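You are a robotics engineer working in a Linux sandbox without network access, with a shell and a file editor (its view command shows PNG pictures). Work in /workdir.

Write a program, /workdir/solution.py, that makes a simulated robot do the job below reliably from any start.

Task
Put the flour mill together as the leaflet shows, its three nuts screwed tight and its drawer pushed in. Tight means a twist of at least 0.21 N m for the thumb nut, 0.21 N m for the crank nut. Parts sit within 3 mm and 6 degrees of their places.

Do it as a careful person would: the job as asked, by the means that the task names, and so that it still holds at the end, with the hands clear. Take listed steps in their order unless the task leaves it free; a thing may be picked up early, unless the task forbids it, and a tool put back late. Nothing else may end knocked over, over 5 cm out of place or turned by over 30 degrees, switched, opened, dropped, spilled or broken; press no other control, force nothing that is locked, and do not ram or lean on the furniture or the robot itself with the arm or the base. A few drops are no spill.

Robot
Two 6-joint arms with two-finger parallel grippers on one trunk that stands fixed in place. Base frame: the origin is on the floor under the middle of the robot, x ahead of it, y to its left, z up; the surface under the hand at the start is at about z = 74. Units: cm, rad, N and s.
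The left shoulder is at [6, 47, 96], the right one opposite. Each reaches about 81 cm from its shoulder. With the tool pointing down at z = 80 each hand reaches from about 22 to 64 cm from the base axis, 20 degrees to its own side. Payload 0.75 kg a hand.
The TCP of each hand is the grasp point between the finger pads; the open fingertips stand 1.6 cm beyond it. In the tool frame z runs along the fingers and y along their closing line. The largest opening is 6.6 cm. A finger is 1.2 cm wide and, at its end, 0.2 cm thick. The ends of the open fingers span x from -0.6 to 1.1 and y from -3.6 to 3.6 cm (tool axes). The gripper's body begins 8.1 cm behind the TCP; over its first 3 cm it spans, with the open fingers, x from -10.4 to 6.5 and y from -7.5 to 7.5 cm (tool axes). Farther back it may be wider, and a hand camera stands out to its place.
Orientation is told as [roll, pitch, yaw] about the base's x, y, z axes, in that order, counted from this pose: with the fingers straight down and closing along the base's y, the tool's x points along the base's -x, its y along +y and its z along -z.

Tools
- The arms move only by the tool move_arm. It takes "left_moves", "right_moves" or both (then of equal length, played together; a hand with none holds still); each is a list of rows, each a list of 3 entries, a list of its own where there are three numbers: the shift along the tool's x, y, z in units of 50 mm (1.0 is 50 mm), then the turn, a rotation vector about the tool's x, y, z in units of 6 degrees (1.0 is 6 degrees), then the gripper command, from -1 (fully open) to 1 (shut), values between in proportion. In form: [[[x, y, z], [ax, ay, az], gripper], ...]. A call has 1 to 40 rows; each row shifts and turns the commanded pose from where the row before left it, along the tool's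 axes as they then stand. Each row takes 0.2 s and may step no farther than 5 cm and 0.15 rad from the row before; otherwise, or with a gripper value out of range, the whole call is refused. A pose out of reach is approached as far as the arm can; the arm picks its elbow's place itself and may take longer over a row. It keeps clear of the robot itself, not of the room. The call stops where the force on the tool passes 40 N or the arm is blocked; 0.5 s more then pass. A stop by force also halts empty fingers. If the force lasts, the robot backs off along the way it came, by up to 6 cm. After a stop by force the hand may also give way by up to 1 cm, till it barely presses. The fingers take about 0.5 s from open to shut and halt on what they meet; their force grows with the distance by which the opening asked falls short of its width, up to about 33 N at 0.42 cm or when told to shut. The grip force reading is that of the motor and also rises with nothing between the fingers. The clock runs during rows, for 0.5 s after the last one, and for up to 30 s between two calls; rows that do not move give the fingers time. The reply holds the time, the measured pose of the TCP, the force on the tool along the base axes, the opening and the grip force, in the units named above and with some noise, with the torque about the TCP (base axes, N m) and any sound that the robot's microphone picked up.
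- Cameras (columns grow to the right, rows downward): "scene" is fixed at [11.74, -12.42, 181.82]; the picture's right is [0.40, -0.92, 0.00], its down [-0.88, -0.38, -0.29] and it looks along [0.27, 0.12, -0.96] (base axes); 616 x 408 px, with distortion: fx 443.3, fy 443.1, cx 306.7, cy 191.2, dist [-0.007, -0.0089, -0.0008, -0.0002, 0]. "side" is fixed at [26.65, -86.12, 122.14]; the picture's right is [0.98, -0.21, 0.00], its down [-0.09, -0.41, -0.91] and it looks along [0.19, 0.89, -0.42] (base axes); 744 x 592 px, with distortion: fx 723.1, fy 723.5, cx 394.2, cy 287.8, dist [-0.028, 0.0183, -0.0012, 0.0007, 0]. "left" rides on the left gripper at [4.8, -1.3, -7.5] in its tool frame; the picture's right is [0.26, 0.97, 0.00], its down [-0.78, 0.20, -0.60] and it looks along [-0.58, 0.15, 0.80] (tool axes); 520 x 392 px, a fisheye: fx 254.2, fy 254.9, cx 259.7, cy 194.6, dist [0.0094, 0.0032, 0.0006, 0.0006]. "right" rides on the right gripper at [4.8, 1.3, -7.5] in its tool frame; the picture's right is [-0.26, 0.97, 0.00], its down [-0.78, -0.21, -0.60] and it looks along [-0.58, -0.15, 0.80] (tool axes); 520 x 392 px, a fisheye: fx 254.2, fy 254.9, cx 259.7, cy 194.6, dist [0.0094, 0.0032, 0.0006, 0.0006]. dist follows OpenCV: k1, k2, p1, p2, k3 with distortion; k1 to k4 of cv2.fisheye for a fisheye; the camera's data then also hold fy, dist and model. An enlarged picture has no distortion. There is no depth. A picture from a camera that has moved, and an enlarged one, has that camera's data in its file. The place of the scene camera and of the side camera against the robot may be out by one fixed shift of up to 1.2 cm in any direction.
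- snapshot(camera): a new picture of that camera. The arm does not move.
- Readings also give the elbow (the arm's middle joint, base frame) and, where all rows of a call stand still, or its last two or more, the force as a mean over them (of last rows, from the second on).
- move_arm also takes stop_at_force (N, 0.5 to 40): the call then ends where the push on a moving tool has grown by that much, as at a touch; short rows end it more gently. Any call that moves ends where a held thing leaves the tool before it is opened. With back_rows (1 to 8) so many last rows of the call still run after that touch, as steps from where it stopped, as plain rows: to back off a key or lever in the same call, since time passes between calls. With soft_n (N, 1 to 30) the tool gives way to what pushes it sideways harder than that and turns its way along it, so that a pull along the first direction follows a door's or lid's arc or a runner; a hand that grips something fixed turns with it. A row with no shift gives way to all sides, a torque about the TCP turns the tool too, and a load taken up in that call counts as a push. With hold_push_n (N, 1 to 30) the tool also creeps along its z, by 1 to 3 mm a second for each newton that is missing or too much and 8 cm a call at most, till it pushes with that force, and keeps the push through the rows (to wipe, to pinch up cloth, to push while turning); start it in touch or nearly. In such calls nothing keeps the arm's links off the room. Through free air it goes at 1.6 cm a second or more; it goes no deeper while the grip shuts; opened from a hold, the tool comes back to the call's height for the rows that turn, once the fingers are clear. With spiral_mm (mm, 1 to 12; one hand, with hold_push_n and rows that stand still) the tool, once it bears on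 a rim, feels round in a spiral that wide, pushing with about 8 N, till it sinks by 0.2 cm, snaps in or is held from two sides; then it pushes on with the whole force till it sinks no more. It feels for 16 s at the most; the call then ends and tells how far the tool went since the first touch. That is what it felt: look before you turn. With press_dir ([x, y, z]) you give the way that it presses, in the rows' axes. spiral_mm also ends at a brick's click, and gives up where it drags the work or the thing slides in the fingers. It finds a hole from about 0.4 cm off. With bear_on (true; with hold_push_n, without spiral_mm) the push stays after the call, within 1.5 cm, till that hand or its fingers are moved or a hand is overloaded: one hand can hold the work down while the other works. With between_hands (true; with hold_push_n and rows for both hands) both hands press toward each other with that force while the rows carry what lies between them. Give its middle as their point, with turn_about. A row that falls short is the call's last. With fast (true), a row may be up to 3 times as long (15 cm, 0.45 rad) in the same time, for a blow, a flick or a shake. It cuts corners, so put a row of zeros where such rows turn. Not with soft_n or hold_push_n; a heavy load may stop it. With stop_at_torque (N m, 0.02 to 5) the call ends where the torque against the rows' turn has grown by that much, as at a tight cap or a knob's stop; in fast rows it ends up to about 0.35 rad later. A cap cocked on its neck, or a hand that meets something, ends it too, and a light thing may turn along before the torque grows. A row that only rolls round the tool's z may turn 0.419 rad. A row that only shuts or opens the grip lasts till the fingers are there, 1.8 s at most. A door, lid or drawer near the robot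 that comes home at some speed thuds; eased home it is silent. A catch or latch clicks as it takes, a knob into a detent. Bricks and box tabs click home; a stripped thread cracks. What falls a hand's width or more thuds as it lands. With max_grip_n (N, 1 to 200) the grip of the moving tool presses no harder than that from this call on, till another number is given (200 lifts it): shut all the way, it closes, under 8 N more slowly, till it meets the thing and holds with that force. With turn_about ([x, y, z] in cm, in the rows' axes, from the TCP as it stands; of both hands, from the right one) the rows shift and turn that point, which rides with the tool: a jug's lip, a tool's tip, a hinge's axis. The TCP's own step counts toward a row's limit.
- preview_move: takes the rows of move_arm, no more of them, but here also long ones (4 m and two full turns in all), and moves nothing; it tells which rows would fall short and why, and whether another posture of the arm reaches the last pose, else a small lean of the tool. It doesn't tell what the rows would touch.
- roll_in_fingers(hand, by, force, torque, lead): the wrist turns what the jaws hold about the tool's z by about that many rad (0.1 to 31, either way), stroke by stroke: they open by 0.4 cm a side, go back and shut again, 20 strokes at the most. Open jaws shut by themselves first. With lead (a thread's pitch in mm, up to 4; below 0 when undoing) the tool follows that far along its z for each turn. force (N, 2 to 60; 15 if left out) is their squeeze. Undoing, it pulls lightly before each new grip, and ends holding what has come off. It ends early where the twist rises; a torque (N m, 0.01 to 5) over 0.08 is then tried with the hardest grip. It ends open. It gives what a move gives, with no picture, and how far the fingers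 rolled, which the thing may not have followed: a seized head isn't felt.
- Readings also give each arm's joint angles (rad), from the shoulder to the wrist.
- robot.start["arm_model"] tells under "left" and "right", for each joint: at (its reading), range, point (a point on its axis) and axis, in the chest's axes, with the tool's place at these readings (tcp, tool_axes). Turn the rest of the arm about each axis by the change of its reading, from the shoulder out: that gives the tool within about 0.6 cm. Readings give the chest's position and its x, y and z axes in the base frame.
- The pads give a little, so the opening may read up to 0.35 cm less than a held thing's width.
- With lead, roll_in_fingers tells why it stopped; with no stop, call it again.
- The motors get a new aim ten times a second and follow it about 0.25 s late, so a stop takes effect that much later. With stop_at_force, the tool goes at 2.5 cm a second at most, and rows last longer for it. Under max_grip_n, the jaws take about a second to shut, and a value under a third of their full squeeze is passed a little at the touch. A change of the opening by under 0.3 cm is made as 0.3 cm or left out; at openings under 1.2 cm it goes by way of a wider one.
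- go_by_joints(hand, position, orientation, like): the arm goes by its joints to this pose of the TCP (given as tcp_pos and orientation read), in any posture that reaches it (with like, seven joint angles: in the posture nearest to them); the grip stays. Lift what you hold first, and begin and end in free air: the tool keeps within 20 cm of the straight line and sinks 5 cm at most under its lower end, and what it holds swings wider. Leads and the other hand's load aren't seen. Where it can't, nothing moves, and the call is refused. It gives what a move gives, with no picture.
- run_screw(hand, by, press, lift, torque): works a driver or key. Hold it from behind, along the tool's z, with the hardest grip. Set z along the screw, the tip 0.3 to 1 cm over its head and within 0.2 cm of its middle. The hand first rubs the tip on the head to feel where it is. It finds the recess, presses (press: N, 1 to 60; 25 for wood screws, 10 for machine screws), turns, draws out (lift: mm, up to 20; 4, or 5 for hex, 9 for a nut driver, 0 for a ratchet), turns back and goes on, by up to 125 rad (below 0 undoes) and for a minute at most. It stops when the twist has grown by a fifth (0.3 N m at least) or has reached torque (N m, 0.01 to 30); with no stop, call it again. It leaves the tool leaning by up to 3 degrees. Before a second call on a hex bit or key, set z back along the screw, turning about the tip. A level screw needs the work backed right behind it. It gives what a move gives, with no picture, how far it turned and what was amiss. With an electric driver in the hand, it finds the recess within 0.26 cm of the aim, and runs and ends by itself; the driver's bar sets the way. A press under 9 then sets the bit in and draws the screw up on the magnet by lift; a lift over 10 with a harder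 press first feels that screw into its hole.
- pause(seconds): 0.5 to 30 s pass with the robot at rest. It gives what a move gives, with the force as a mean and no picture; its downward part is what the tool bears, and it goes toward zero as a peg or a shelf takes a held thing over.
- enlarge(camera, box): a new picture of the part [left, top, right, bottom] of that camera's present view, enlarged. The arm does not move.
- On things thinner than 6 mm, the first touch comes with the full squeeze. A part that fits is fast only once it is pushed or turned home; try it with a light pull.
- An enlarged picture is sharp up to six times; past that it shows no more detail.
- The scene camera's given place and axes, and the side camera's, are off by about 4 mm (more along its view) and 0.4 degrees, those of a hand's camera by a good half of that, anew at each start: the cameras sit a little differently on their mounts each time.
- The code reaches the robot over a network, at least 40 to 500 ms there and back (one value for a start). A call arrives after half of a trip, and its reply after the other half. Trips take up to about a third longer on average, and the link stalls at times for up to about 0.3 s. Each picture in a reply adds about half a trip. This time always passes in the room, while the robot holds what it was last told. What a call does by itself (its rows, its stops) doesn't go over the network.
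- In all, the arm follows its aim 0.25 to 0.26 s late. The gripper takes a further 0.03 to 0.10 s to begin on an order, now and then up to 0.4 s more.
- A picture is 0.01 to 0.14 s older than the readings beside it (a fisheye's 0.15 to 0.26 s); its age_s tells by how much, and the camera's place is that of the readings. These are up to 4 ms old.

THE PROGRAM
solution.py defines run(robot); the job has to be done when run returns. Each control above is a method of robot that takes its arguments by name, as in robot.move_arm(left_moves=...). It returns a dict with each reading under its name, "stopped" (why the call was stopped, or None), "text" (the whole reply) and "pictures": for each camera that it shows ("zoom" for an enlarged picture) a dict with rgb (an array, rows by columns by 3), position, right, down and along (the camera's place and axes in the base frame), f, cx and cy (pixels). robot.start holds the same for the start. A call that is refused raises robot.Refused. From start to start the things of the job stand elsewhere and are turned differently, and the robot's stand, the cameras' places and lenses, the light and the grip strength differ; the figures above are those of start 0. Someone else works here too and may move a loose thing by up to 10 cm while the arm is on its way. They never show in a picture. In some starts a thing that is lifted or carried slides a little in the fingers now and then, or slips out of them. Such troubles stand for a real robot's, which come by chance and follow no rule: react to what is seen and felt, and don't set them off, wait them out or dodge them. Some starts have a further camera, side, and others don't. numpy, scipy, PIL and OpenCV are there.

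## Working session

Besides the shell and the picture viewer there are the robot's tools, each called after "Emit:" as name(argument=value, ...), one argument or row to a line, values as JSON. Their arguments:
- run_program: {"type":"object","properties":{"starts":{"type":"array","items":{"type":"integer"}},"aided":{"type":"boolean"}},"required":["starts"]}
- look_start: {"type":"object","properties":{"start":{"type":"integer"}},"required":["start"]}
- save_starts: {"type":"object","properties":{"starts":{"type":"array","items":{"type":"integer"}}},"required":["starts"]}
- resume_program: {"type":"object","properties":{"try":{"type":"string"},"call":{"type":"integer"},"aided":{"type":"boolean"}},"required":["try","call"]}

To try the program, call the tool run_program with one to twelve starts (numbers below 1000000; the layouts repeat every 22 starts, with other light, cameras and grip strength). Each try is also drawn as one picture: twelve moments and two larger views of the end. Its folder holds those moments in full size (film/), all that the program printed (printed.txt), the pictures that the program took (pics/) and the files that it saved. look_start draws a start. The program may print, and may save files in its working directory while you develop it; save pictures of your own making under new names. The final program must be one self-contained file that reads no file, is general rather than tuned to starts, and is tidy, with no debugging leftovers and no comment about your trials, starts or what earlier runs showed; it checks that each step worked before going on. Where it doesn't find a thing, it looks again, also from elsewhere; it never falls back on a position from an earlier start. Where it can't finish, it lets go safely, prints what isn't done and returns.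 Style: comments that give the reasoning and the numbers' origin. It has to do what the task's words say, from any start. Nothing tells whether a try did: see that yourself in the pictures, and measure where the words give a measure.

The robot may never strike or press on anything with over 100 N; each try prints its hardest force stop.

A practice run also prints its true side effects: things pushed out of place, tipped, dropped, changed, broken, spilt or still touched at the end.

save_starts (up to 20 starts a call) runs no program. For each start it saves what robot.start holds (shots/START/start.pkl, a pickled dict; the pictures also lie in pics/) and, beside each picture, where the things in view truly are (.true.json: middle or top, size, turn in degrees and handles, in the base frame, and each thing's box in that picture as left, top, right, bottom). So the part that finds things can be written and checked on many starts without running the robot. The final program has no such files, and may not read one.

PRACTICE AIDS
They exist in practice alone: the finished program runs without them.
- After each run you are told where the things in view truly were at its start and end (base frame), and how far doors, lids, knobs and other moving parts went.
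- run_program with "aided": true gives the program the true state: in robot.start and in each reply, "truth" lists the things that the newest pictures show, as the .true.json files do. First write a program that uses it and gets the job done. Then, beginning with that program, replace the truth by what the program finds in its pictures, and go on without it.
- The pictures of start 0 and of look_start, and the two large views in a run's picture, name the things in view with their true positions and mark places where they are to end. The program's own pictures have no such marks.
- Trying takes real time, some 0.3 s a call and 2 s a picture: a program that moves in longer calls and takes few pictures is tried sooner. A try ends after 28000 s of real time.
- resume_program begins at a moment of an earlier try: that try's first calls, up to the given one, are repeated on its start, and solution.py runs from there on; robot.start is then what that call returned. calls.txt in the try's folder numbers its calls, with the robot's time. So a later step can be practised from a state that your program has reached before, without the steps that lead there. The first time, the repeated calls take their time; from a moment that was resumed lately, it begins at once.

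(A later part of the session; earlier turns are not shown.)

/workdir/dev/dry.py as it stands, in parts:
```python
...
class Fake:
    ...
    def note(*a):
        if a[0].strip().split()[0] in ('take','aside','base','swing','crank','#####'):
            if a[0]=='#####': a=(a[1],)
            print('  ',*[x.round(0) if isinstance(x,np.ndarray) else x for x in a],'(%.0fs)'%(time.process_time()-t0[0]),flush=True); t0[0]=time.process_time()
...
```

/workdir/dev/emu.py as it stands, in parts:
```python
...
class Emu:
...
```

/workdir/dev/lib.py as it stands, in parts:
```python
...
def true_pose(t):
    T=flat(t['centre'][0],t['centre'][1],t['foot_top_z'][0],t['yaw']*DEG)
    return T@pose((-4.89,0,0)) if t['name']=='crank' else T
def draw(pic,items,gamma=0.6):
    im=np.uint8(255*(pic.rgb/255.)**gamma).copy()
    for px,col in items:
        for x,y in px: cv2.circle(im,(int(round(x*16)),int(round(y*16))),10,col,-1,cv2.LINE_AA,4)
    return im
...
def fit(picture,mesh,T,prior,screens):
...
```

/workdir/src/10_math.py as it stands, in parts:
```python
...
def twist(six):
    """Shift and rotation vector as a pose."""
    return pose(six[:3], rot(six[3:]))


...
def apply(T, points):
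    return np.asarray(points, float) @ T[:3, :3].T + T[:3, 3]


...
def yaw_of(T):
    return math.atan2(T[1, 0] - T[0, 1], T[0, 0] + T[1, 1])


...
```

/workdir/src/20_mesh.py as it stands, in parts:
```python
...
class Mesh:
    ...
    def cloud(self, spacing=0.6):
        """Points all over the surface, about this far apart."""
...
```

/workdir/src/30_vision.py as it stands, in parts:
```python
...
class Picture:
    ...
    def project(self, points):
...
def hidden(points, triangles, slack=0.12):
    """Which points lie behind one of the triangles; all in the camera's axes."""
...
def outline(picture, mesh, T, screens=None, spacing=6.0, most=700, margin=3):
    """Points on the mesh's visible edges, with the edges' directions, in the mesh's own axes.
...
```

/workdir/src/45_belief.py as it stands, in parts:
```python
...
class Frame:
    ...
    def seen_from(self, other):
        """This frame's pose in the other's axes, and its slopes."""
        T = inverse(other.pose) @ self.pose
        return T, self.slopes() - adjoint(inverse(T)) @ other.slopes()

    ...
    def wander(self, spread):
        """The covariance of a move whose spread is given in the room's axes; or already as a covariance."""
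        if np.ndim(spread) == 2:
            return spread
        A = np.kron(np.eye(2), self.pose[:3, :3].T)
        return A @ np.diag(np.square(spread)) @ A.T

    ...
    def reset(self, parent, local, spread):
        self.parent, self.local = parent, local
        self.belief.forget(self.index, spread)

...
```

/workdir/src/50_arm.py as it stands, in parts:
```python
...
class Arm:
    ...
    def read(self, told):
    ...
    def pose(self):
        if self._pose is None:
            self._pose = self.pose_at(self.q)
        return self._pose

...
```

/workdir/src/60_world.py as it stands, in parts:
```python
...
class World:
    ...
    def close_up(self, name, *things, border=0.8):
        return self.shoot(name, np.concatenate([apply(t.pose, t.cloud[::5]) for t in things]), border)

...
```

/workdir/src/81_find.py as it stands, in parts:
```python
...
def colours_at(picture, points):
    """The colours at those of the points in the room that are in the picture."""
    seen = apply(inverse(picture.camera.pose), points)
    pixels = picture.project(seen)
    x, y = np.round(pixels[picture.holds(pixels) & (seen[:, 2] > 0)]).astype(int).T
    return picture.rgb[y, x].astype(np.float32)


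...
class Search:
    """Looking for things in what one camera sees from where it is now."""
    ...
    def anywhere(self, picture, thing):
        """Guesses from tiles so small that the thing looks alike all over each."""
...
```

```bash
cd /workdir; cat > dev/build.py <<'EOF'
"""src/*.py -> one file, without the note(...) lines."""
import ast, glob, sys
text = "\n\n\n".join(open(f).read().strip("\n") for f in sorted(glob.glob('/workdir/src/*.py'))) + "\n"
lines = text.split("\n")
drop = set()
for node in ast.walk(ast.parse(text)):
    if isinstance(node, ast.Expr) and isinstance(node.value, ast.Call) and getattr(node.value.func, 'id', '') == 'note':
        drop |= set(range(node.lineno - 1, node.end_lineno))
text = "\n".join(l for k, l in enumerate(lines) if k not in drop)
compile(text, 'solution.py', 'exec')
assert 'note(' not in text
out = sys.argv[1] if len(sys.argv) > 1 else '/workdir/solution.py'
open(out, 'w').write(text)
print(out, len(text.split("\n")), 'lines')
EOF
python3 dev/build.py /tmp/sol.py; head -40 /tmp/sol.py; cat src/85_nuts.py src/87_crank.py
```

```text
/tmp/sol.py 2611 lines
import collections
import contextlib
import functools
import itertools
import math

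import cv2
import numpy as np
from scipy.spatial import ConvexHull, cKDTree

# ---------------------------------------------------------------------------
# Poses: 4 x 4 matrices, in cm and rad
# ---------------------------------------------------------------------------

DEG = math.pi / 180
UP = np.array([0.0, 0.0, 1.0])
FINGERS_DOWN = np.diag([-1.0, 1.0, -1.0])  # the tool's axes at roll = pitch = yaw = 0
TABLE = 74.0                               # the table top's height, from the task


def norm(v):
    return float(np.linalg.norm(v))


def unit(v):
    v = np.asarray(v, float)
    return v / np.maximum(np.linalg.norm(v, axis=-1, keepdims=True), 1e-12)


def wrap(angle, period=2 * math.pi):
    return (angle + period / 2) % period - period / 2


def rot(vector):
    return cv2.Rodrigues(np.asarray(vector, float))[0]


def rot_vector(R):
    sine = np.array([R[2, 1] - R[1, 2], R[0, 2] - R[2, 0], R[1, 0] - R[0, 1]]) / 2
    cosine = (R[0, 0] + R[1, 1] + R[2, 2] - 1) / 2
# ---------------------------------------------------------------------------
# Nuts. The hand cannot stand upright over the mill, which is too far away for
# that; so it stays tilted and swings about the thread's axis, stroke by stroke.
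# ---------------------------------------------------------------------------

SWING_STEP = 7.5 * DEG
PITCH = 0.1          # of an M6 thread
Swing = collections.namedtuple("Swing", "merit hand first last")


def best_swing(world, arm, nut, without=(), also=()):
    """The best clockwise stroke, of 45 to 135 degrees, on a nut that sits on its thread; or None."""
    space, n = Space(world, arm, (nut, *without), also), round(2 * math.pi / SWING_STEP)
    axis = world.base.pose @ flat(*nut.local[:3, 3])
    swings = []
    for hand, toll in KINDS[nut.kind].holds.values():
        eases = [ease(arm, space, [raised(spun(axis, k * SWING_STEP) @ hand, by) for by in (0, -0.3)], open_for(nut.kind))
                 for k in range(n)]
        for first, length in itertools.product(range(n), range(6, 19)):
            run = [eases[(first - k) % n] for k in range(length + 1)]
            if None not in run:
                swings.append(Swing(2 * math.log(length) + 0.5 * (min(run) + np.mean(run)) - toll,
                                    hand, first * SWING_STEP, (first - length) * SWING_STEP))
    return max(swings, key=lambda swing: swing.merit, default=None)


class Spanner:
    """A hand at work on a nut whose seat is a pose in the base's axes."""

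    def __init__(self, world, arm, nut, seat, swing):
        self.world, self.arm, self.nut, self.seat, self.hand = world, arm, nut, seat, swing.hand
        self.opening = open_for(nut.kind)
        # The twist is read about every 33 degrees, so that it is not always at the same spot of the nut's eight sides.
        self.marks = np.linspace(swing.first, swing.last, round((swing.first - swing.last) / (33 * DEG)) + 1)
        self.angle = swing.first

    @property
    def height(self):
        return self.nut.local[2, 3] - self.seat[2, 3]

    def hand_at(self, angle, by=0.0):
        return self.world.base.pose @ flat(*self.seat[:2, 3], self.nut.local[2, 3] + by, angle) @ self.hand

    def swing(self, goal, by=0.0):
        """Returns the moment about the vertical (N m) at the end. Briskly, because a grip that slips creeps."""
        angles = np.linspace(self.angle, goal, int(abs(goal - self.angle) / 0.13) + 2)[1:]
        self.angle = goal
        self.arm.follow([self.arm.need(self.hand_at(angle, by)) for angle in angles], self.arm.opening > 0)
        return self.arm.reply[self.arm.side + "_moment"][2]

    def look(self):
        """The mill creeps over the table under the side loads of the strokes."""
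        world, nut = self.world, self.nut
        world.base.loosen(sigmas((0.04, 0.04, 0), (0, 0, 0.3)))
        nut.loosen(sigmas((0, 0, 0.04), 0))
        world.belief.forget(nut.index[5:], [10 * DEG])
        picture = world.close_up(self.arm.side, nut, border=2.0)
        world.see(picture, world.base, PUSHED)
        if not world.see(picture, nut, (sigmas((0.01, 0.01, 0.3), 0.1),)):
            raise Trouble(f"the {nut.kind} is not seen on its thread")

    def stroke(self, marks):
        """Grip, turn through the marks, and yield the moment at each."""
        close_in(self.arm, self.hand_at(self.angle), 0.15)
        shut_on(self.arm, self.nut, KINDS[self.nut.kind].width)
        for mark in marks:
            turned = self.angle - mark
            moment = self.swing(mark, -0.15)     # bearing down a little starts the thread
            sunk = min(PITCH * turned / (2 * math.pi), max(self.height, 0))
            self.nut.local = flat(*self.nut.local[:3, 3] - sunk * UP, mark)
            yield moment


def screw_down(world, arm, nut, seat, swing):
    """Run the nut down and tighten it, till the fingers feel well over the 0.21 N m that are asked for."""
    spanner = Spanner(world, arm, nut, seat, swing)
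    marks = spanner.marks
    arm.grip(spanner.opening)
    travel(world, arm, backed(spanner.hand_at(marks[0]), 3.0))
    survey(world, arm)
    spanner.look()
    arm.follow(arm.line(spanner.hand_at(marks[0]), 0.6))
    # The joints' own friction shows in the moment; a stroke with open fingers tells how much of it.
    idle = np.array([spanner.swing(mark) for mark in marks[1:]])
    note('   swing', arm.side, marks / DEG, 'idle', idle)
    felt, turned, start = 0.0, 0.0, spanner.height
    for count in itertools.count():
        arm.grip(spanner.opening)
        spanner.swing(marks[0])
        near = spanner.height < 0.17
        if near or count % 2 == 0:
            spanner.look()
        if turned > (start - max(spanner.height, 0)) / PITCH * 2 * math.pi + 6 * math.pi:
            raise Trouble(f"the {nut.kind} turns, but does not draw tight")
        turned += marks[0] - marks[-1]
        pieces = slice(None) if near else slice(-1, None)
        for moment, bias in zip(spanner.stroke(marks[1:][pieces]), idle[pieces]):
            # A reading is good to about 0.1 N m. It takes one of 0.45, or two of 0.33, or three of 0.29.
            felt += max(0.0, moment - bias - 0.2)
            note('   stroke', count, 'h %.2f gap %.2f twist %.2f' % (spanner.height, arm.gap, moment - bias))
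            if felt >= 0.25:
                withdraw(arm, spanner.opening)
                spanner.look()
                if spanner.height > 0.25:
                    raise Trouble(f"the {nut.kind} binds above its seat")
                return


def tighten_thumb_nut(world, nut, seat):
    swings = [(best_swing(world, arm, nut, (world.other(arm),)), arm) for arm in world.arms]
    swing, arm = max(swings, key=lambda pair: pair[0].merit if pair[0] else -np.inf)
    if not swing:
        raise Trouble("no hand can turn the thumb nut")
    park(world, world.other(arm))
    screw_down(world, arm, nut, seat, swing)
# ---------------------------------------------------------------------------
# The crank by its knob, and the drawer's last push
# ---------------------------------------------------------------------------

KNOB_WIDTH, KNOB_HOLDS = 2.6, pinches((CRANK_ARM, 0, 4.0), (35, 42, 25))


def arc(first, last, step=SWING_STEP):
    return np.linspace(first, last, int(abs(last - first) / step) + 2)


def crank_at(world, angle):
    return world.base.pose @ flat(0, 0, CRANK_FOOT, angle)


def knob_strokes(world, arm, crank, goal):
    """For each hold on the knob, how far it takes the crank toward the goal: (merit, hand, angles)."""
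    space, now = Space(world, arm, without=(crank, world.other(arm))), yaw_of(crank.local)
    short = wrap(goal - now)
    for (hand, toll), whole in itertools.product(KNOB_HOLDS.values(), (short, short - math.copysign(2 * math.pi, short))):
        start = crank_at(world, now) @ hand
        eases, angles = [ease(arm, space, [start, backed(start, HOVER)], KNOB_WIDTH + 1.5)], [now]
        if eases[0] is None:
            continue
        for angle in arc(now, now + whole)[1:]:
            T = crank_at(world, angle) @ hand
            eases.append(ease(arm, space, [T, backed(T, 3.0)], KNOB_WIDTH + 1.5))
            if eases[-1] is None or eases[-1] < -2.5:
                break
            angles.append(angle)
        left = abs(now + whole - angles[-1])
        if len(angles) > 1:
            yield min(eases[:len(angles)]) - toll - 2 * left - 3 * (left > 0.01), hand, angles


def grip_knob(world, arm, crank, hand):
    park(world, world.other(arm))
    reach_for(world, arm, crank, hand, KNOB_WIDTH + 1.5)
    shut_on(arm, crank, KNOB_WIDTH)


def seat_crank(world, crank, angle, doubt):
    """Till its nut is tight, the crank droops by up to 4 degrees on the square."""
    crank.reset(world.base, flat(0, 0, CRANK_FOOT, angle), sigmas(0.05, (1.0, 3.0, doubt)))


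def lead_crank(world, arm, crank, hand, first, last):
    """The burr drags and the arm is soft, so the hand is led on by as much as it stays behind."""
    angles = arc(first, last, 0.1)[1:]
    for _ in range(3):
        arm.follow([arm.need(crank_at(world, angle) @ hand) for angle in angles], free=False)
        x, y, _ = apply(inverse(world.base.pose) @ arm.pose @ inverse(hand), (CRANK_ARM, 0, 4.0))
        behind = wrap(last - math.atan2(y, x))
        note('      behind', behind / DEG)
        if abs(behind) < 1.0 * DEG:
            break
        angles = angles[-1] + np.clip(behind, -0.1, 0.1) * np.array([0.5, 0.9])
    arm.relax()
    world.base.loosen(PUSHED[0] / 3)
    seat_crank(world, crank, last - behind, 2)


def turn_crank(world, crank, goal, within):
    """Swing the crank to this angle in the base's axes; the hand turns with it, so that nothing slips."""
    for _ in range(6):
        if abs(wrap(goal - yaw_of(crank.local))) < within:
            return
        strokes = [(stroke, arm) for arm in world.arms for stroke in knob_strokes(world, arm, crank, goal)]
        if not strokes:
            break
        (_, hand, angles), arm = max(strokes, key=lambda pair: pair[0][0])
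        note('   crank', arm.side, round(angles[0] / DEG), round(angles[-1] / DEG))
        grip_knob(world, arm, crank, hand)
        lead_crank(world, arm, crank, hand, angles[0] + wrap(yaw_of(crank.local) - angles[0]), angles[-1])
        withdraw(arm, KNOB_WIDTH + 1.5)
        survey(world, arm)
        confirm(world, arm, crank)
    raise Trouble("the crank cannot be turned to its place")


def holding_plans(world, nut, holder):
    """How this hand can hold the knob while the other turns the nut: (merit, holder, the crank's angle, hand)."""
    crank, = world.all("crank")
    # The crank lies along the bridge, toward the holder; best where it is also to end.
    angle = 0.0 if apply(inverse(world.base.pose), holder.shoulder)[0] > 0 else math.pi
    arm = world.other(holder)
    space = Space(world, holder, (crank, arm))
    for hand, toll in KNOB_HOLDS.values():
        # The soft arm gives way by about 2 cm under the nut's twist.
        poses = [crank_at(world, angle - give) @ hand for give in (0, 2 / CRANK_ARM)]
        worth = ease(holder, space, poses + [backed(poses[0], HOVER)], KNOB_WIDTH + 1.5)
        if worth is not None and worth > -1.5:
            clouds = [body_cloud(holder, holder.need(T), KNOB_WIDTH) for T in poses]
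            swing = best_swing(world, arm, nut, (crank, holder), clouds + [apply(crank_at(world, angle), crank.cloud)])
            if swing:
                yield swing.merit + worth - toll - 0.3 * angle, holder, angle, hand


def tighten_crank_nut(world, nut, seat):
    """The spindle would turn with the nut, so the other hand holds the crank meanwhile."""
    crank, = world.all("crank")
    plans = [plan for holder in world.arms for plan in holding_plans(world, nut, holder)]
    if not plans:
        raise Trouble("no hand can hold the crank while the other turns its nut")
    _, holder, angle, hand = max(plans, key=lambda plan: plan[0])
    turn_crank(world, crank, angle, 6 * DEG)
    grip_knob(world, holder, crank, hand)
    try:
        lead_crank(world, holder, crank, hand, angle + wrap(yaw_of(crank.local) - angle), angle)
        arm, given = world.other(holder), holder.need(crank_at(world, angle - 2 / CRANK_ARM) @ hand)
        swing = best_swing(world, arm, nut, also=[body_cloud(holder, given, KNOB_WIDTH)])
        if not swing:
            raise Trouble("there is no room to turn the crank nut")
        screw_down(world, arm, nut, seat, swing)
        park(world, arm)
    finally:
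        withdraw(holder, KNOB_WIDTH + 1.5)
        seat_crank(world, crank, yaw_of(crank.local), 6)
    confirm(world, holder, crank)


def push_drawer(world, drawer, seat):
    """Push the drawer home, with a fingertip on its front at either side of the knob."""
    plans = []
    for arm, tilt in itertools.product(world.arms, (42, 35, 48)):
        R = tool_axes(math.pi / 2, tilt * DEG)
        hand = pose((0, -3.81, 2.5) - R @ (FINGER[-1][1], 0, TIP), R)
        poses = [drawer.pose @ shifted(hand, (0, -1.0, 0)), world.base.pose @ seat @ shifted(hand, (0, -0.5, 0))]
        worth = ease(arm, Space(world, arm, without=(drawer, world.other(arm))), poses, 4.0)
        if worth is not None:
            plans.append((worth - 0.1 * norm(arm.pose[:3, 3] - poses[0][:3, 3]), arm, hand))
    if not plans:
        raise Trouble("no hand can push the drawer")
    _, arm, hand = max(plans, key=lambda plan: plan[0])
    park(world, world.other(arm))
    reach_for(world, arm, drawer, shifted(hand, (0, -1.0, 0)), 4.0)
    inward = world.base.pose[:3, 1]
    for push in (2.0, 5.0, 9.0):     # the mill itself slides at about 15 N
        home = world.base.pose @ seat @ hand
        arm.follow(arm.line(shifted(home, 0.2 * inward), 0.35), False, push * inward, PAD)
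        arm.follow(arm.line(shifted(home, -2.0 * inward), 0.6), free=False)
        drawer.reset(world.base, seat, sigmas(0.08, 0.6))
        picture = world.close_up(arm.side, drawer, border=2.0)
        world.see(picture, world.base, PUSHED[:1])
        seen = world.see(picture, drawer, (sigmas((0.4, 0.4, 0.05), 1), sigmas((1.5, 1.5, 0.05), 1)))
        note('   drawer', push, seen, drawer.local[:3, 3] - seat[:3, 3])
        if seen and drawer.local[1, 3] > seat[1, 3] - 0.15:
            return
    raise Trouble("the drawer does not go home")
```

```bash
cd /workdir; sleep 200; for i in 3 4 5 8 9 10; do echo; grep -v guess logs/tf_$i.txt; done
```

```text
===== 3
   leaflet [63.55 -2.27 74.03] -89.37165185666187
  common [-0.86 -0.39 -0.01] time 45 pictures 19
  OFF thumb nut [ 14.37 -25.65   0.01] 0

===== 4
   leaflet [ 68.75 -11.91  74.  ] -90.09582832218396
  common [-0.79 -0.13  0.  ] time 43 pictures 19

===== 5
TROUBLE travel
   leaflet [ 61.92 -31.88  73.99] -89.81808595993581
  MISSING drawer
  common [-0.58  0.91  0.  ] time 93 pictures 39
  OFF board [ 0.08  0.54 -0.  ] 0
  OFF crank [ 0.22 -0.63 -0.  ] 1
  OFF hopper [ 0.35 -0.49  0.  ] 0

===== 8
   leaflet [ 63.71 -15.45  74.  ] -91.3791620765488
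  common [-0.72  0.47  0.  ] time 46 pictures 22
  OFF crank [ 1.05 -9.86 -0.  ] 178

===== 9
   leaflet [ 61.36 -28.08  74.  ] -90.17979118971068
  common [-0.52 -1.04  0.  ] time 37 pictures 21
  OFF drawer [-0.32 -0.36 -0.  ] 0

===== 10
   board [51.9  18.15 74.  ] 82.63003517398468
   leaflet [ 69.89 -27.99  74.02] -90.55923953024744
  common [ 0.96 -1.37 -0.  ] time 46 pictures 25
  OFF spindle [ 0.06  0.04 -0.  ] -3
```

```bash
cd /workdir; for i in 3 5 8; do echo; grep -E 'thumb|drawer|crank ' logs/tf_$i.txt; done; export OMP_NUM_THREADS=1; python3 - <<'EOF'
import sys; sys.path.insert(0,'dev')
from emu import *
ims=[]
for s in (3,5,8):
    r=Emu(s); ims.append(r.shots['scene']['rgb'][...,::-1])
    print(s,[(t['name'],t['centre'],t['yaw']) for t in r.truth if t['name'] in('thumb nut','crank','flour drawer')])
ims.append(ims[0]*0)
cv2.imwrite('pics/m.png',np.vstack([np.hstack(ims[:2]),np.hstack(ims[2:])]))
EOF
```

```text
    guess drawer [ 31.27 -27.8   74.  ] 44 score 0.249 merit 0.61 colour 0.60 n 971
    guess crank [ 48.59 -30.43  74.  ] 114 score 0.145 merit 0.59 colour 0.35 n 473
    guess crank nut [37.03 31.4  76.05] -89 score 0.302 merit 0.76 colour 0.56 n 98
    guess thumb nut [26.84  7.09 74.  ] 0 score 0.296 merit 0.50 colour 0.59 n 261
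    guess thumb nut [ 48.41 -24.32  74.  ] 0 score 0.133 merit 0.68 colour 0.33 n 79
  OFF thumb nut [ 14.37 -25.65   0.01] 0

    guess drawer [ 41.48 -71.51  74.  ] -82 score 0.103 merit 0.16 colour 0.33 n 604
    guess drawer [ 43.67 -70.49  74.  ] -97 score 0.077 merit 0.19 colour 0.32 n 718
    guess drawer [ 41.98 -74.51  74.  ] 0 score 0.071 merit 0.09 colour 0.30 n 492
    guess crank [ 35.12 -26.23  74.  ] -75 score 0.140 merit 0.51 colour 0.28 n 510
    guess crank [ 37.98 -35.6   74.  ] 109 score 0.132 merit 0.38 colour 0.42 n 500
    guess crank [ 55.92 -28.51  74.  ] 161 score 0.087 merit 0.13 colour 0.58 n 321
    guess crank nut [34.35  9.9  76.05] -84 score 0.236 merit 0.76 colour 0.55 n 113
    guess thumb nut [42.64  1.38 74.  ] 0 score 0.229 merit 0.46 colour 0.62 n 255
    guess thumb nut [34.6 -0.4 74. ] 0 score 0.213 merit 0.47 colour 0.63 n 259
    guess thumb nut [42.64  1.38 74.  ] 0 score 0.232 merit 0.45 colour 0.62 n 255
    guess drawer [49.24 10.4  76.  ] 141 score 0.123 merit 0.09 colour 0.18 n 813
    guess drawer [31.59 23.03 76.  ] -4 score 0.111 merit 0.23 colour 0.28 n 898
    guess drawer [27.75 25.16 74.  ] -82 score 0.110 merit 0.19 colour 0.14 n 921
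    guess drawer [30.2  21.15 76.  ] 5 score 0.090 merit 0.27 colour 0.21 n 899
  MISSING drawer
  OFF crank [ 0.22 -0.63 -0.  ] 1

    guess drawer [ 30.75 -36.14  74.  ] 166 score 0.159 merit 0.58 colour 0.56 n 1042
    guess crank [ 42.1  -35.27  74.  ] 109 score 0.108 merit 0.34 colour 0.42 n 455
    guess crank [ 38.44 -26.01  74.  ] -80 score 0.097 merit 0.34 colour 0.27 n 485
    guess crank [ 39.83 -36.23  74.  ] 93 score 0.095 merit 0.37 colour 0.42 n 452
    guess crank nut [31.46 21.29 75.99] -94 score 0.224 merit 0.69 colour 0.47 n 98
    guess thumb nut [32.3  -1.73 74.  ] 0 score 0.250 merit 0.60 colour 0.42 n 259
    guess thumb nut [54.56 12.38 74.  ] 0 score 0.227 merit 0.42 colour 0.58 n 260
  OFF crank [ 1.05 -9.86 -0.  ] 178
3 [('flour drawer', [33.8, -29.2, 76.2], 43.0), ('crank', [49.1, -27.1, 76.9], 113.0), ('thumb nut', [27.8, 7.3, 74.7], -85.0), ('thumb nut', [34.7, 1.7, 74.7], 141.0)]
5 [('flour drawer', [41.0, -56.5, 76.2], -149.0), ('crank', [36.1, -31.9, 76.9], -74.0), ('thumb nut', [35.2, -1.0, 74.7], 69.0), ('thumb nut', [43.1, 0.8, 74.7], 65.0)]
8 [('flour drawer', [31.9, -36.1, 76.2], 165.0), ('crank', [40.3, -31.0, 76.9], -83.0), ('thumb nut', [55.4, 12.1, 74.7], 133.0), ('thumb nut', [33.4, -2.3, 74.7], 103.0)]
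```

View /workdir/pics/m.png

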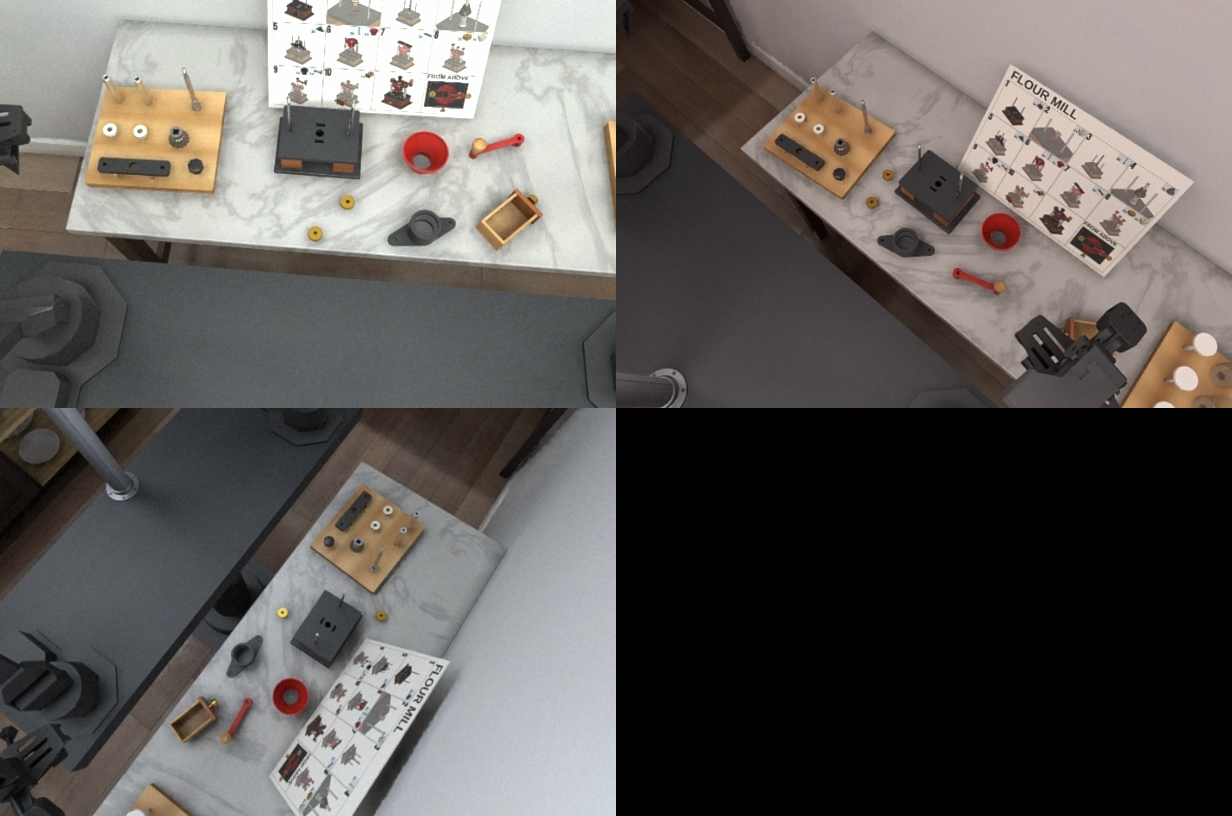

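```bash
cd /workdir; cat src/30_vision.py; sed -n 1,155p src/40_shapes.py | grep -n -A14 'def crank_mesh\|def thumb_nut_mesh\|def drawer_mesh'
```

```text
# ---------------------------------------------------------------------------
# Pictures: finding a mesh's edges in them
# ---------------------------------------------------------------------------

class Picture:
    """One picture with its lens. Points are given in the camera's own axes."""

    def __init__(self, data):
        self.rgb = np.asarray(data["rgb"])[..., :3]
        self.height, self.width = self.rgb.shape[:2]
        self.f, self.fy = data["f"], data.get("fy", data["f"])
        self.centre = np.array([data["cx"], data["cy"]])
        self.model, self.dist = data.get("model"), data.get("dist")
        u, _, v = np.linalg.svd(np.array([data["right"], data["down"], data["along"]], float).T)
        self.told = pose(data["position"], u @ v)
        # The root evens out the contrast of black and of bright parts.
        self.tone = np.sqrt(self.rgb.astype(np.float32) + 12)
        self._blurred, self._fields = {}, {}

    def project(self, points):
        x, y, z = np.moveaxis(np.asarray(points, float), -1, 0)
        k = self.dist
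        if self.model == "fisheye":
            r = np.maximum(np.hypot(x, y), 1e-9)
            t = np.arctan2(r, z)
            scale = t * (1 + k[0] * t ** 2 + k[1] * t ** 4 + k[2] * t ** 6 + k[3] * t ** 8) / r
            x, y = x * scale, y * scale
        else:
            z = np.maximum(z, 1e-3)
            x, y = x / z, y / z
            if k is not None:
                r2 = np.minimum(x * x + y * y, 1.5)
                g = 1 + k[0] * r2 + k[1] * r2 ** 2 + k[4] * r2 ** 3
                x, y = (x * g + 2 * k[2] * x * y + k[3] * (r2 + 2 * x * x),
                        y * g + k[2] * (r2 + 2 * y * y) + 2 * k[3] * x * y)
        return np.stack([self.f * x, self.fy * y], -1) + self.centre

    def ray(self, pixels):
        pixels = np.asarray(pixels, float)
        aim = pixels
        for _ in range(6):
            x, y = np.moveaxis((aim - self.centre) / (self.f, self.fy), -1, 0)
            if self.model == "fisheye":
                t = np.maximum(np.hypot(x, y), 1e-9)
                ray = np.stack([x * np.sin(t) / t, y * np.sin(t) / t, np.cos(t)], -1)
            else:
                ray = unit(np.stack([x, y, np.ones_like(x)], -1))
            aim = aim + pixels - self.project(ray)
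        return ray

    def holds(self, pixels, margin=3):
        inside = ((pixels >= margin) & (pixels <= (self.width - 1 - margin, self.height - 1 - margin))).all(-1)
        if self.model == "fisheye":  # beyond 64 degrees lies the lens's dark rim
            inside &= np.linalg.norm(pixels - self.centre, axis=-1) < 1.12 * self.f
        return inside

    def blurred(self, sigma):
        if sigma not in self._blurred:
            self._blurred[sigma] = cv2.GaussianBlur(self.tone, (0, 0), sigma)
        return self._blurred[sigma]

    def fields(self, shrink):
        """For eight directions, how clearly an edge runs across each at each pixel (0 to 1)."""
        if shrink not in self._fields:
            size = (self.width // shrink, self.height // shrink)
            small = cv2.resize(self.tone[:size[1] * shrink, :size[0] * shrink], size, interpolation=cv2.INTER_AREA)
            small = cv2.GaussianBlur(small, (0, 0), 0.8)
            gx, gy = cv2.Sobel(small, cv2.CV_32F, 1, 0, scale=1 / 8), cv2.Sobel(small, cv2.CV_32F, 0, 1, scale=1 / 8)
            xx, xy, yy = (gx * gx).mean(2), (gx * gy).mean(2), (gy * gy).mean(2)
            power = xx + yy + 1e-9
            strength = power / (power + 0.01 + 2 * np.median(power))
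            layers = []
            for a in np.arange(8) * math.pi / 8:
                share = (xx * math.cos(a) ** 2 + xy * math.sin(2 * a) + yy * math.sin(a) ** 2) / power
                layer = strength * share ** 6
                # What is as strong all around is texture, not an edge.
                layers.append(cv2.GaussianBlur(layer, (0, 0), 0.7) - 0.7 * cv2.blur(layer, (11, 11)))
            self._fields[shrink] = layers
        return self._fields[shrink]

    def edges_across(self, pixels, normals, reach):
        """Along each normal: the offsets of the picture's edges, and their clearness (0 if none)."""
        stride = max(1.0, reach / 14)
        steps = np.arange(-int(reach / stride) - 2, int(reach / stride) + 3) * stride
        tangents = np.c_[-normals[:, 1], normals[:, 0]]
        grid = (pixels[:, None, None] + steps[None, :, None, None] * normals[:, None, None]
                + (np.arange(-2, 3) * 1.5 * stride ** 0.5)[None, None, :, None] * tangents[:, None, None])
        grid = grid.astype(np.float32).reshape(len(pixels), -1, 2)
        strip = cv2.remap(self.blurred(round(0.7 * stride, 1)), grid, None, cv2.INTER_LINEAR,
                          borderMode=cv2.BORDER_REPLICATE).reshape(len(pixels), len(steps), 5, 3)
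        profile = strip.mean(2)
        across = np.linalg.norm(profile[:, 2:] - profile[:, :-2], axis=-1) / 2
        along = np.linalg.norm(strip[:, 1:-1, 3:].sum(2) - strip[:, 1:-1, :2].sum(2), axis=-1) / 9
        before, here, after = across[:, :-2], across[:, 1:-1], across[:, 2:]
        floor = max(0.05, 2.5 * np.quantile(across, 0.3))
        peak = (here >= before) & (here > after) & (here > floor) & (here > 1.8 * along[:, 1:-1] * stride ** 0.5)
        offsets = steps[2:-2] + stride * 0.5 * (before - after) / np.minimum(before - 2 * here + after, -1e-6)
        return np.where(peak, offsets, 0.0), np.where(peak, here ** 2 / (here ** 2 + 6 * floor ** 2), 0.0)


def hidden(points, triangles, slack=0.12):
    """Which points lie behind one of the triangles; all in the camera's axes."""
    normal = np.cross(triangles[:, 1] - triangles[:, 0], triangles[:, 2] - triangles[:, 0])
    level = (normal * triangles[:, 0]).sum(1)
    facing = (level < 0) & (triangles[:, :, 2].max(1) > 0.5)
    triangles, normal, level = triangles[facing], normal[facing], level[facing]
    result = np.zeros(len(points), bool)
    if not len(points) or not len(triangles):
        return result
    spots = (points[:, :2] / points[:, 2:]).astype(np.float32)
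    corners = (triangles[:, :, :2] / np.maximum(triangles[:, :, 2:], 1e-3)).astype(np.float32)
    low, high = corners.min(1), corners.max(1)
    near = np.flatnonzero((high >= spots.min(0)).all(1) & (low <= spots.max(0)).all(1))
    x, y = spots[:, :1], spots[:, 1:]
    i, j = np.nonzero((x >= low[near, 0]) & (x <= high[near, 0]) & (y >= low[near, 1]) & (y <= high[near, 1]))
    j = near[j]
    sides = np.cross(triangles, np.roll(triangles, -1, 1))
    inside = (np.einsum("nk,nsk->ns", points[i], sides[j]) < 0).all(1)
    i, j = i[inside], j[inside]
    share = level[j] / np.minimum((normal[j] * points[i]).sum(1), -1e-12)
    result[i[(1 - share) * np.linalg.norm(points[i], axis=1) > slack]] = True
    return result


def outline(picture, mesh, T, screens=None, spacing=6.0, most=700, margin=3):
    """Points on the mesh's visible edges, with the edges' directions, in the mesh's own axes.

    T is the mesh's pose in the camera's axes, `screens` are other things' triangles there.
    """
    a, b, n0, n1 = np.moveaxis(mesh.edges, 1, 0)
    sight = unit(inverse(T)[:3, 3] - (a + b) / 2)
    f0, f1 = (n0 * sight).sum(1), (n1 * sight).sum(1)
    shown = (f0 * f1 < 0) | (mesh.crease & (np.minimum(f0, f1) > 0.03))
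    a, b = a[shown], b[shown]
    ends = apply(T, np.stack([a, b]))
    length = np.linalg.norm(unit(ends[0]) - unit(ends[1]), axis=1) * picture.f
    total = np.cumsum(length)
    if not len(total) or total[-1] < spacing:
        return np.zeros((0, 3)), np.zeros((0, 3))
    marks = np.arange(spacing / 2, total[-1], spacing)
    k = np.searchsorted(total, marks)
    points = b[k] + ((total[k] - marks) / length[k])[:, None] * (a[k] - b[k])
    seen = apply(T, points)
    keep = np.flatnonzero((seen[:, 2] > 1.0) & picture.holds(picture.project(seen), margin))
    if len(keep) > 2 * most:
        keep = keep[np.linspace(0, len(keep) - 1, 2 * most).astype(int)]
    own = apply(T, mesh.triangles)
    keep = keep[~hidden(seen[keep], own if screens is None else np.concatenate([own, screens]))]
    return points[keep], unit(b[k] - a[k])[keep]


def in_picture(picture, T, points, directions):
    """The points' pixels, and their edges' normals there."""
    pixels = picture.project(apply(T, points))
    along = unit(picture.project(apply(T, points + 0.01 * directions)) - pixels)
    return pixels, np.c_[-along[:, 1], along[:, 0]]


def slide(layers, pixels, reach, shrink):
    """The mean of each point's layer under it, for each shift of up to `reach` pixels in steps of `shrink`."""
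    height, width = layers[0].shape
    n = int(reach / shrink) + 1
    sums = np.zeros((2 * n + 1, 2 * n + 1), np.float32)
    for (x, y), layer in zip(np.round((pixels + 0.5) / shrink - 0.5).astype(int).tolist(), layers):
        x0, x1, y0, y1 = max(x - n, 0), min(x + n + 1, width), max(y - n, 0), min(y + n + 1, height)
        if x0 < x1 and y0 < y1:
            sums[y0 - y + n:y1 - y + n, x0 - x + n:x1 - x + n] += layer[y0:y1, x0:x1]
    return sums / len(pixels), np.arange(-n, n + 1) * float(shrink)


def slide_scores(picture, pixels, normals, reach, shrink):
    """How well the edges match the picture's for each shift."""
    fields = picture.fields(shrink)
    kinds = np.round(np.arctan2(normals[:, 1], normals[:, 0]) * 8 / math.pi).astype(int) % 8
    return slide([fields[kind] for kind in kinds], pixels, reach, shrink)


def pixel_slopes(picture, T, points, normals):
    """How far each point moves along its normal in the picture for a twist of the mesh."""
    seen = apply(T, points)
    pixels = picture.project(seen)
    slope = np.stack([((picture.project(seen + 1e-3 * T[:3, k]) - pixels) * normals).sum(1)
                      for k in range(3)], 1) / 1e-3
    return np.c_[slope, np.cross(points, slope)]


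def snap(offsets, clearness, moved, sigma):
    """For each point the likely offset of its edge in the picture, and how sure that match is."""
    weights = clearness * np.exp(-0.5 * ((offsets - moved[:, None]) / sigma) ** 2)
    total = weights.sum(1)
    return (weights * offsets).sum(1) / np.maximum(total, 1e-9), total / (total + 0.15)

72:def crank_mesh():
73-    """The hub is at the origin, the knob on the x axis."""
74-    mesh = Mesh().lathe([(0, 0), (1.08, 0), (1.08, 1.8), (0, 1.8)]).mark(rectangle(0.72, 0.72), 1.8)
75-    mesh.prism(rectangle(CRANK_ARM - 1.2, 1.3, x=CRANK_ARM / 2 + 0.1), 1.15, 1.69)
76-    mesh.lathe([(0, 0), (0.875, 0), (0.875, 1.8), (0, 1.8)], CRANK_ARM, n=24)
77-    return mesh.lathe([(0.65, 1.8), (0.93, 3.04), (1.3, 4.03), (1.3, 5.14), (1.09, 5.41), (0.65, 5.8), (0, 5.8)],
78-                      CRANK_ARM, n=24, creases=False)
79-
80-
81:def thumb_nut_mesh():
82-    return Mesh().lathe([(0.33, 0), (0.77, 0), (0.77, 0.5), (1.4, 0.5), (1.4, 1.42), (1.32, 1.5),
83-                         (0.41, 1.5), (0.33, 1.42), (0.33, 0)])
84-
85-
86-def crank_nut_mesh():
87-    a = np.arange(48) * 2 * math.pi / 48
88-    star = (1.5 - 0.058 * (1 - np.cos(8 * a)))[:, None] * np.c_[np.cos(a), np.sin(a)]
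89-    mesh = Mesh().lathe([(0, 0), (0.885, 0), (0.885, 1.38)])
90-    return mesh.loft([at_height(star * k, z) for k, z in
91-                      ((0, 1.38), (1, 1.38), (1, 2.4), (0.92, 2.52), (0.35, 2.7), (0, 2.7))], creases=False)
92-
93-
94:def drawer_mesh():
95-    """The knob points along -y; the origin is under the middle of the whole length."""
96-    outer, inner = rectangle(5.8, 9.09, y=1.505), rectangle(4.86, 8.62, y=1.27)
97-    mesh = Mesh().loft([at_height(*level) for level in
98-                        ((0 * outer, 0), (outer, 0), (outer, 4.19), (inner, 4.19), (inner, 0.49), (0 * inner, 0.49))])
99-    mesh.prism(rectangle(6.8, 0.77, y=-3.425), 0, 4.4)
100-    return mesh.lathe([(0.48, 0), (0.48, 0.9), (1.0, 1.17), (1.0, 2.22), (0, 2.22)], n=24,
101-                      place=pose((0, -3.81, 2.4), rot((math.pi / 2, 0, 0))))
102-
103-
104-def board_mesh():
105-    return Mesh().prism(rectangle(25, 22, 0.4), 0, 2.0, bevel=0.1, creases=False)
106-
107-
108-def leaflet_mesh():
```

```bash
cd /workdir; export OMP_NUM_THREADS=1; cat > /tmp/t1.py <<'EOF'
import sys; sys.path.insert(0,'/workdir/dev')
from emu import *
ims=[]
for s,kind,name,k in ((8,'crank','crank',0),(5,'crank','crank',0),(3,'thumb nut','thumb nut',1),(8,'thumb nut','thumb nut',0)):
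    r=Emu(s,side=False); w=World(r); th=w.add(kind,KINDS[kind].mesh())
    t=[t for t in r.truth if t['name']==name][k]; th.reset(None,true_pose(t),GUESSED*2)
    pic=w.close_up('scene',th,border=2.5)
    T=th.seen_from(pic.camera)[0]
    m=fit(pic,th.mesh,T,th.wander(GUESSED*2),None); T1=T@twist(m.twist); print(s,m.support,m.oddness,m.twist)
    p,d=outline(pic,th.mesh,T1,None,6)
    ims.append(draw(pic,[(pic.project(apply(T1,p)),(0,255,0))],1.0)[...,::-1])
    S=Search(w,'scene'); print(S.white, np.median(colours_at(pic,apply(th.pose@twist(m.twist),th.cloud)),0))
    g=sorted(S.anywhere(S.whole,th),key=lambda g:-g[0])[:8]
    for sc,T in g: print('   %.3f'%sc,T[:3,3],round(yaw_of(T)/DEG))
cv2.imwrite('pics/m.png',np.vstack([np.hstack(ims[:2]),np.hstack(ims[2:])]))
EOF
python3 /tmp/t1.py
```

```text
8 0.34729040872886885 1.5457505955517383 [-0.76 -0.64 -0.32  0.02 -0.01  0.  ]
[138. 137. 137.] [147.  90.  75.]
   0.108 [ 41.01 -34.56  74.  ] 98
   0.103 [ 42.11 -34.37  74.  ] 109
   0.100 [ 38.53 -25.28  74.  ] -80
   0.099 [ 41.69 -34.49  74.  ] 104
   0.096 [ 41.81 -35.12  74.  ] 104
   0.095 [ 39.89 -35.14  74.  ] 93
   0.094 [ 41.79 -34.52  74.  ] 104
   0.094 [ 42.09 -34.81  74.  ] 109
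5 0.5146721820514821 0.8680370993481017 [-0.68 -0.46  0.05  0.    0.    0.01]
[143.  125.  109.5] [169.  96.  72.]
   0.140 [ 34.04 -26.39  74.  ] -75
   0.139 [ 33.76 -26.7   74.  ] -70
   0.138 [ 37.78 -35.79  74.  ] 114
   0.119 [ 34.04 -26.7   74.  ] -75
   0.119 [ 37.56 -35.92  74.  ] 114
   0.117 [ 37.22 -35.78  74.  ] 109
   0.114 [ 33.8 -26.7  74. ] -70
   0.111 [ 37.19 -35.78  74.  ] 109
3 0.5169932714325693 1.246689966115995 [-0.43  0.2   1.15 -0.    0.01 -0.01]
[201. 200. 193.] [205.  175.5  72. ]
   0.310 [35.4  1.4 74. ] 0
   0.293 [28.43  7.03 74.  ] 0
   0.293 [28.42  7.06 74.  ] 0
   0.260 [28.54  7.05 74.  ] 0
   0.134 [ 50.25 -24.57  74.  ] 0
   0.130 [ 50.23 -24.52  74.  ] 0
   0.121 [ 50.23 -24.4   74.  ] 0
   0.119 [47.33 44.19 74.  ] 0
8 0.41937820786478847 1.0803244273487962 [ 0.97  0.08  0.47 -0.   -0.    0.01]
[138. 137. 137.] [142.  119.5  52. ]
   0.267 [32.23 -1.46 74.  ] 0
   0.231 [54.4  12.65 74.  ] 0
   0.230 [32.3  -1.49 74.  ] 0
   0.212 [54.59 12.57 74.  ] 0
   0.200 [54.41 12.5  74.  ] 0
   0.122 [39.23 34.34 74.  ] 0
   0.119 [39.54 40.6  74.  ] 0
   0.114 [39.55 40.53 74.  ] 0
```

View /workdir/pics/m.png

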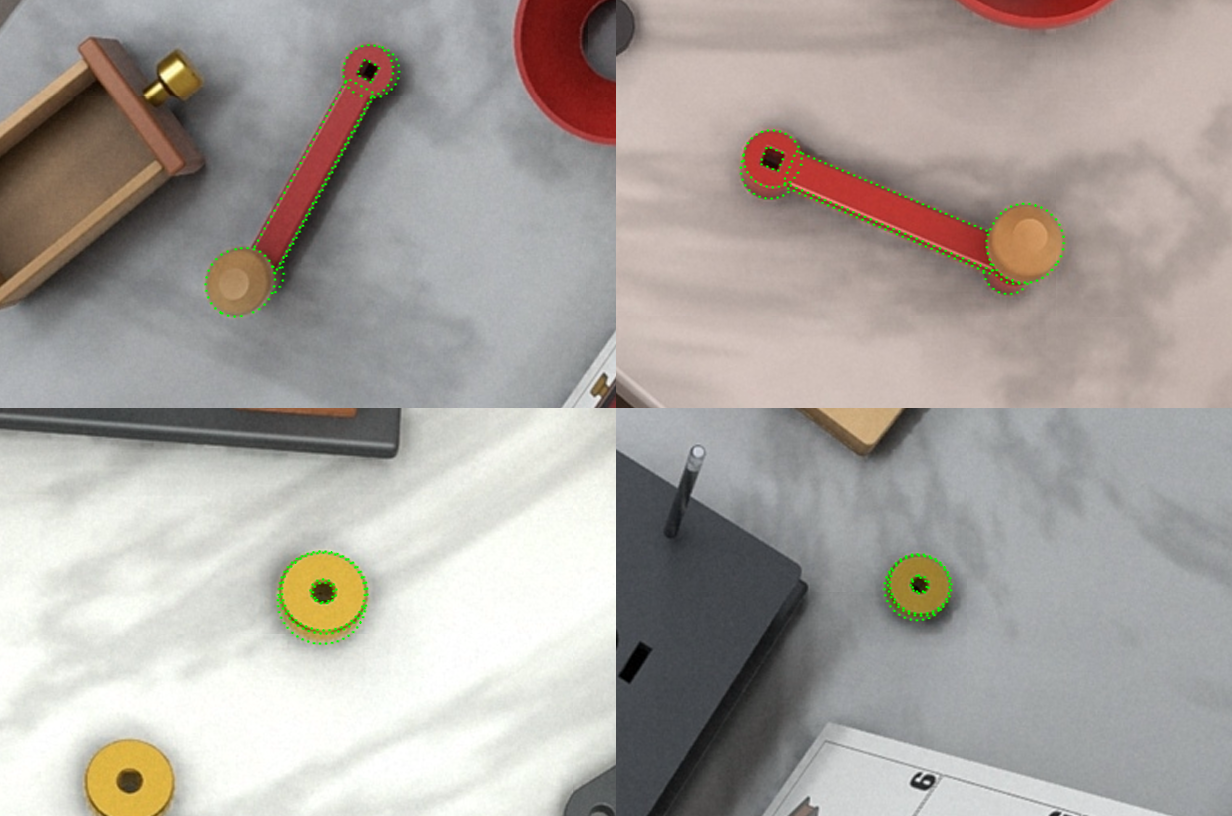

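```bash
cd /workdir; export OMP_NUM_THREADS=1; cat > /tmp/t2.py <<'EOF'
import sys; sys.path.insert(0,'/workdir/dev')
from emu import *
for s in range(11):
    r=Emu(s,side=False); w=World(r); th=w.add('crank',KINDS['crank'].mesh())
    t=[t for t in r.truth if t['name']=='crank'][0]; th.reset(None,true_pose(t),GUESSED*2)
    pic=w.close_up('scene',th,border=2.5)
    T=th.seen_from(pic.camera)[0]
    m=fit(pic,th.mesh,T,th.wander(GUESSED*2),None); T1=T@twist(m.twist)
    S=Search(w,'scene'); vis=~hidden(apply(T1,th.cloud),apply(T1,th.mesh.triangles)); out=[]
    for sel in (th.cloud[:,2]>2.2,th.cloud[:,2]<2.2):
        c=colours_at(pic,apply(th.pose@twist(m.twist),th.cloud[vis&sel])); red,g,b=np.log((c+6)/(S.white+6)).T
        v=np.c_[(red+g+b)/3,red-g,g-b]; out+=[np.median(v,0),v.std(0)]
    print(s,round(m.support,2),*out)
EOF
python3 /tmp/t2.py
```

```text
0 0.55 [-0.11  0.22  0.32] [0.15 0.09 0.09] [-0.43  0.56  0.02] [0.27 0.28 0.06]
1 0.52 [-0.2   0.21  0.32] [0.14 0.07 0.13] [-0.52  0.53  0.01] [0.29 0.27 0.03]
2 0.64 [-0.15  0.19  0.28] [0.19 0.07 0.13] [-0.36  0.46 -0.01] [0.44 0.25 0.04]
3 0.6 [-0.25  0.21  0.33] [0.15 0.1  0.08] [-0.49  0.68  0.02] [0.3  0.32 0.05]
4 0.59 [-0.24  0.22  0.34] [0.18 0.11 0.12] [-0.63  0.62  0.02] [0.37 0.28 0.07]
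5 0.51 [-0.07  0.21  0.22] [0.13 0.11 0.11] [-0.33  0.5  -0.07] [0.22 0.26 0.04]
6 0.66 [-0.05  0.19  0.19] [0.17 0.08 0.09] [-0.38  0.63 -0.12] [0.38 0.35 0.05]
7 0.45 [-0.25  0.24  0.29] [0.2  0.1  0.11] [-0.59  0.49  0.01] [0.25 0.3  0.03]
8 0.35 [-0.2   0.23  0.28] [0.15 0.1  0.11] [-0.54  0.52  0.  ] [0.38 0.26 0.03]
9 0.6 [-0.13  0.22  0.26] [0.31 0.16 0.12] [-0.55  0.55 -0.02] [0.31 0.28 0.03]
10 0.42 [-0.16  0.17  0.25] [0.23 0.08 0.1 ] [-0.46  0.47 -0.01] [0.36 0.32 0.04]
```

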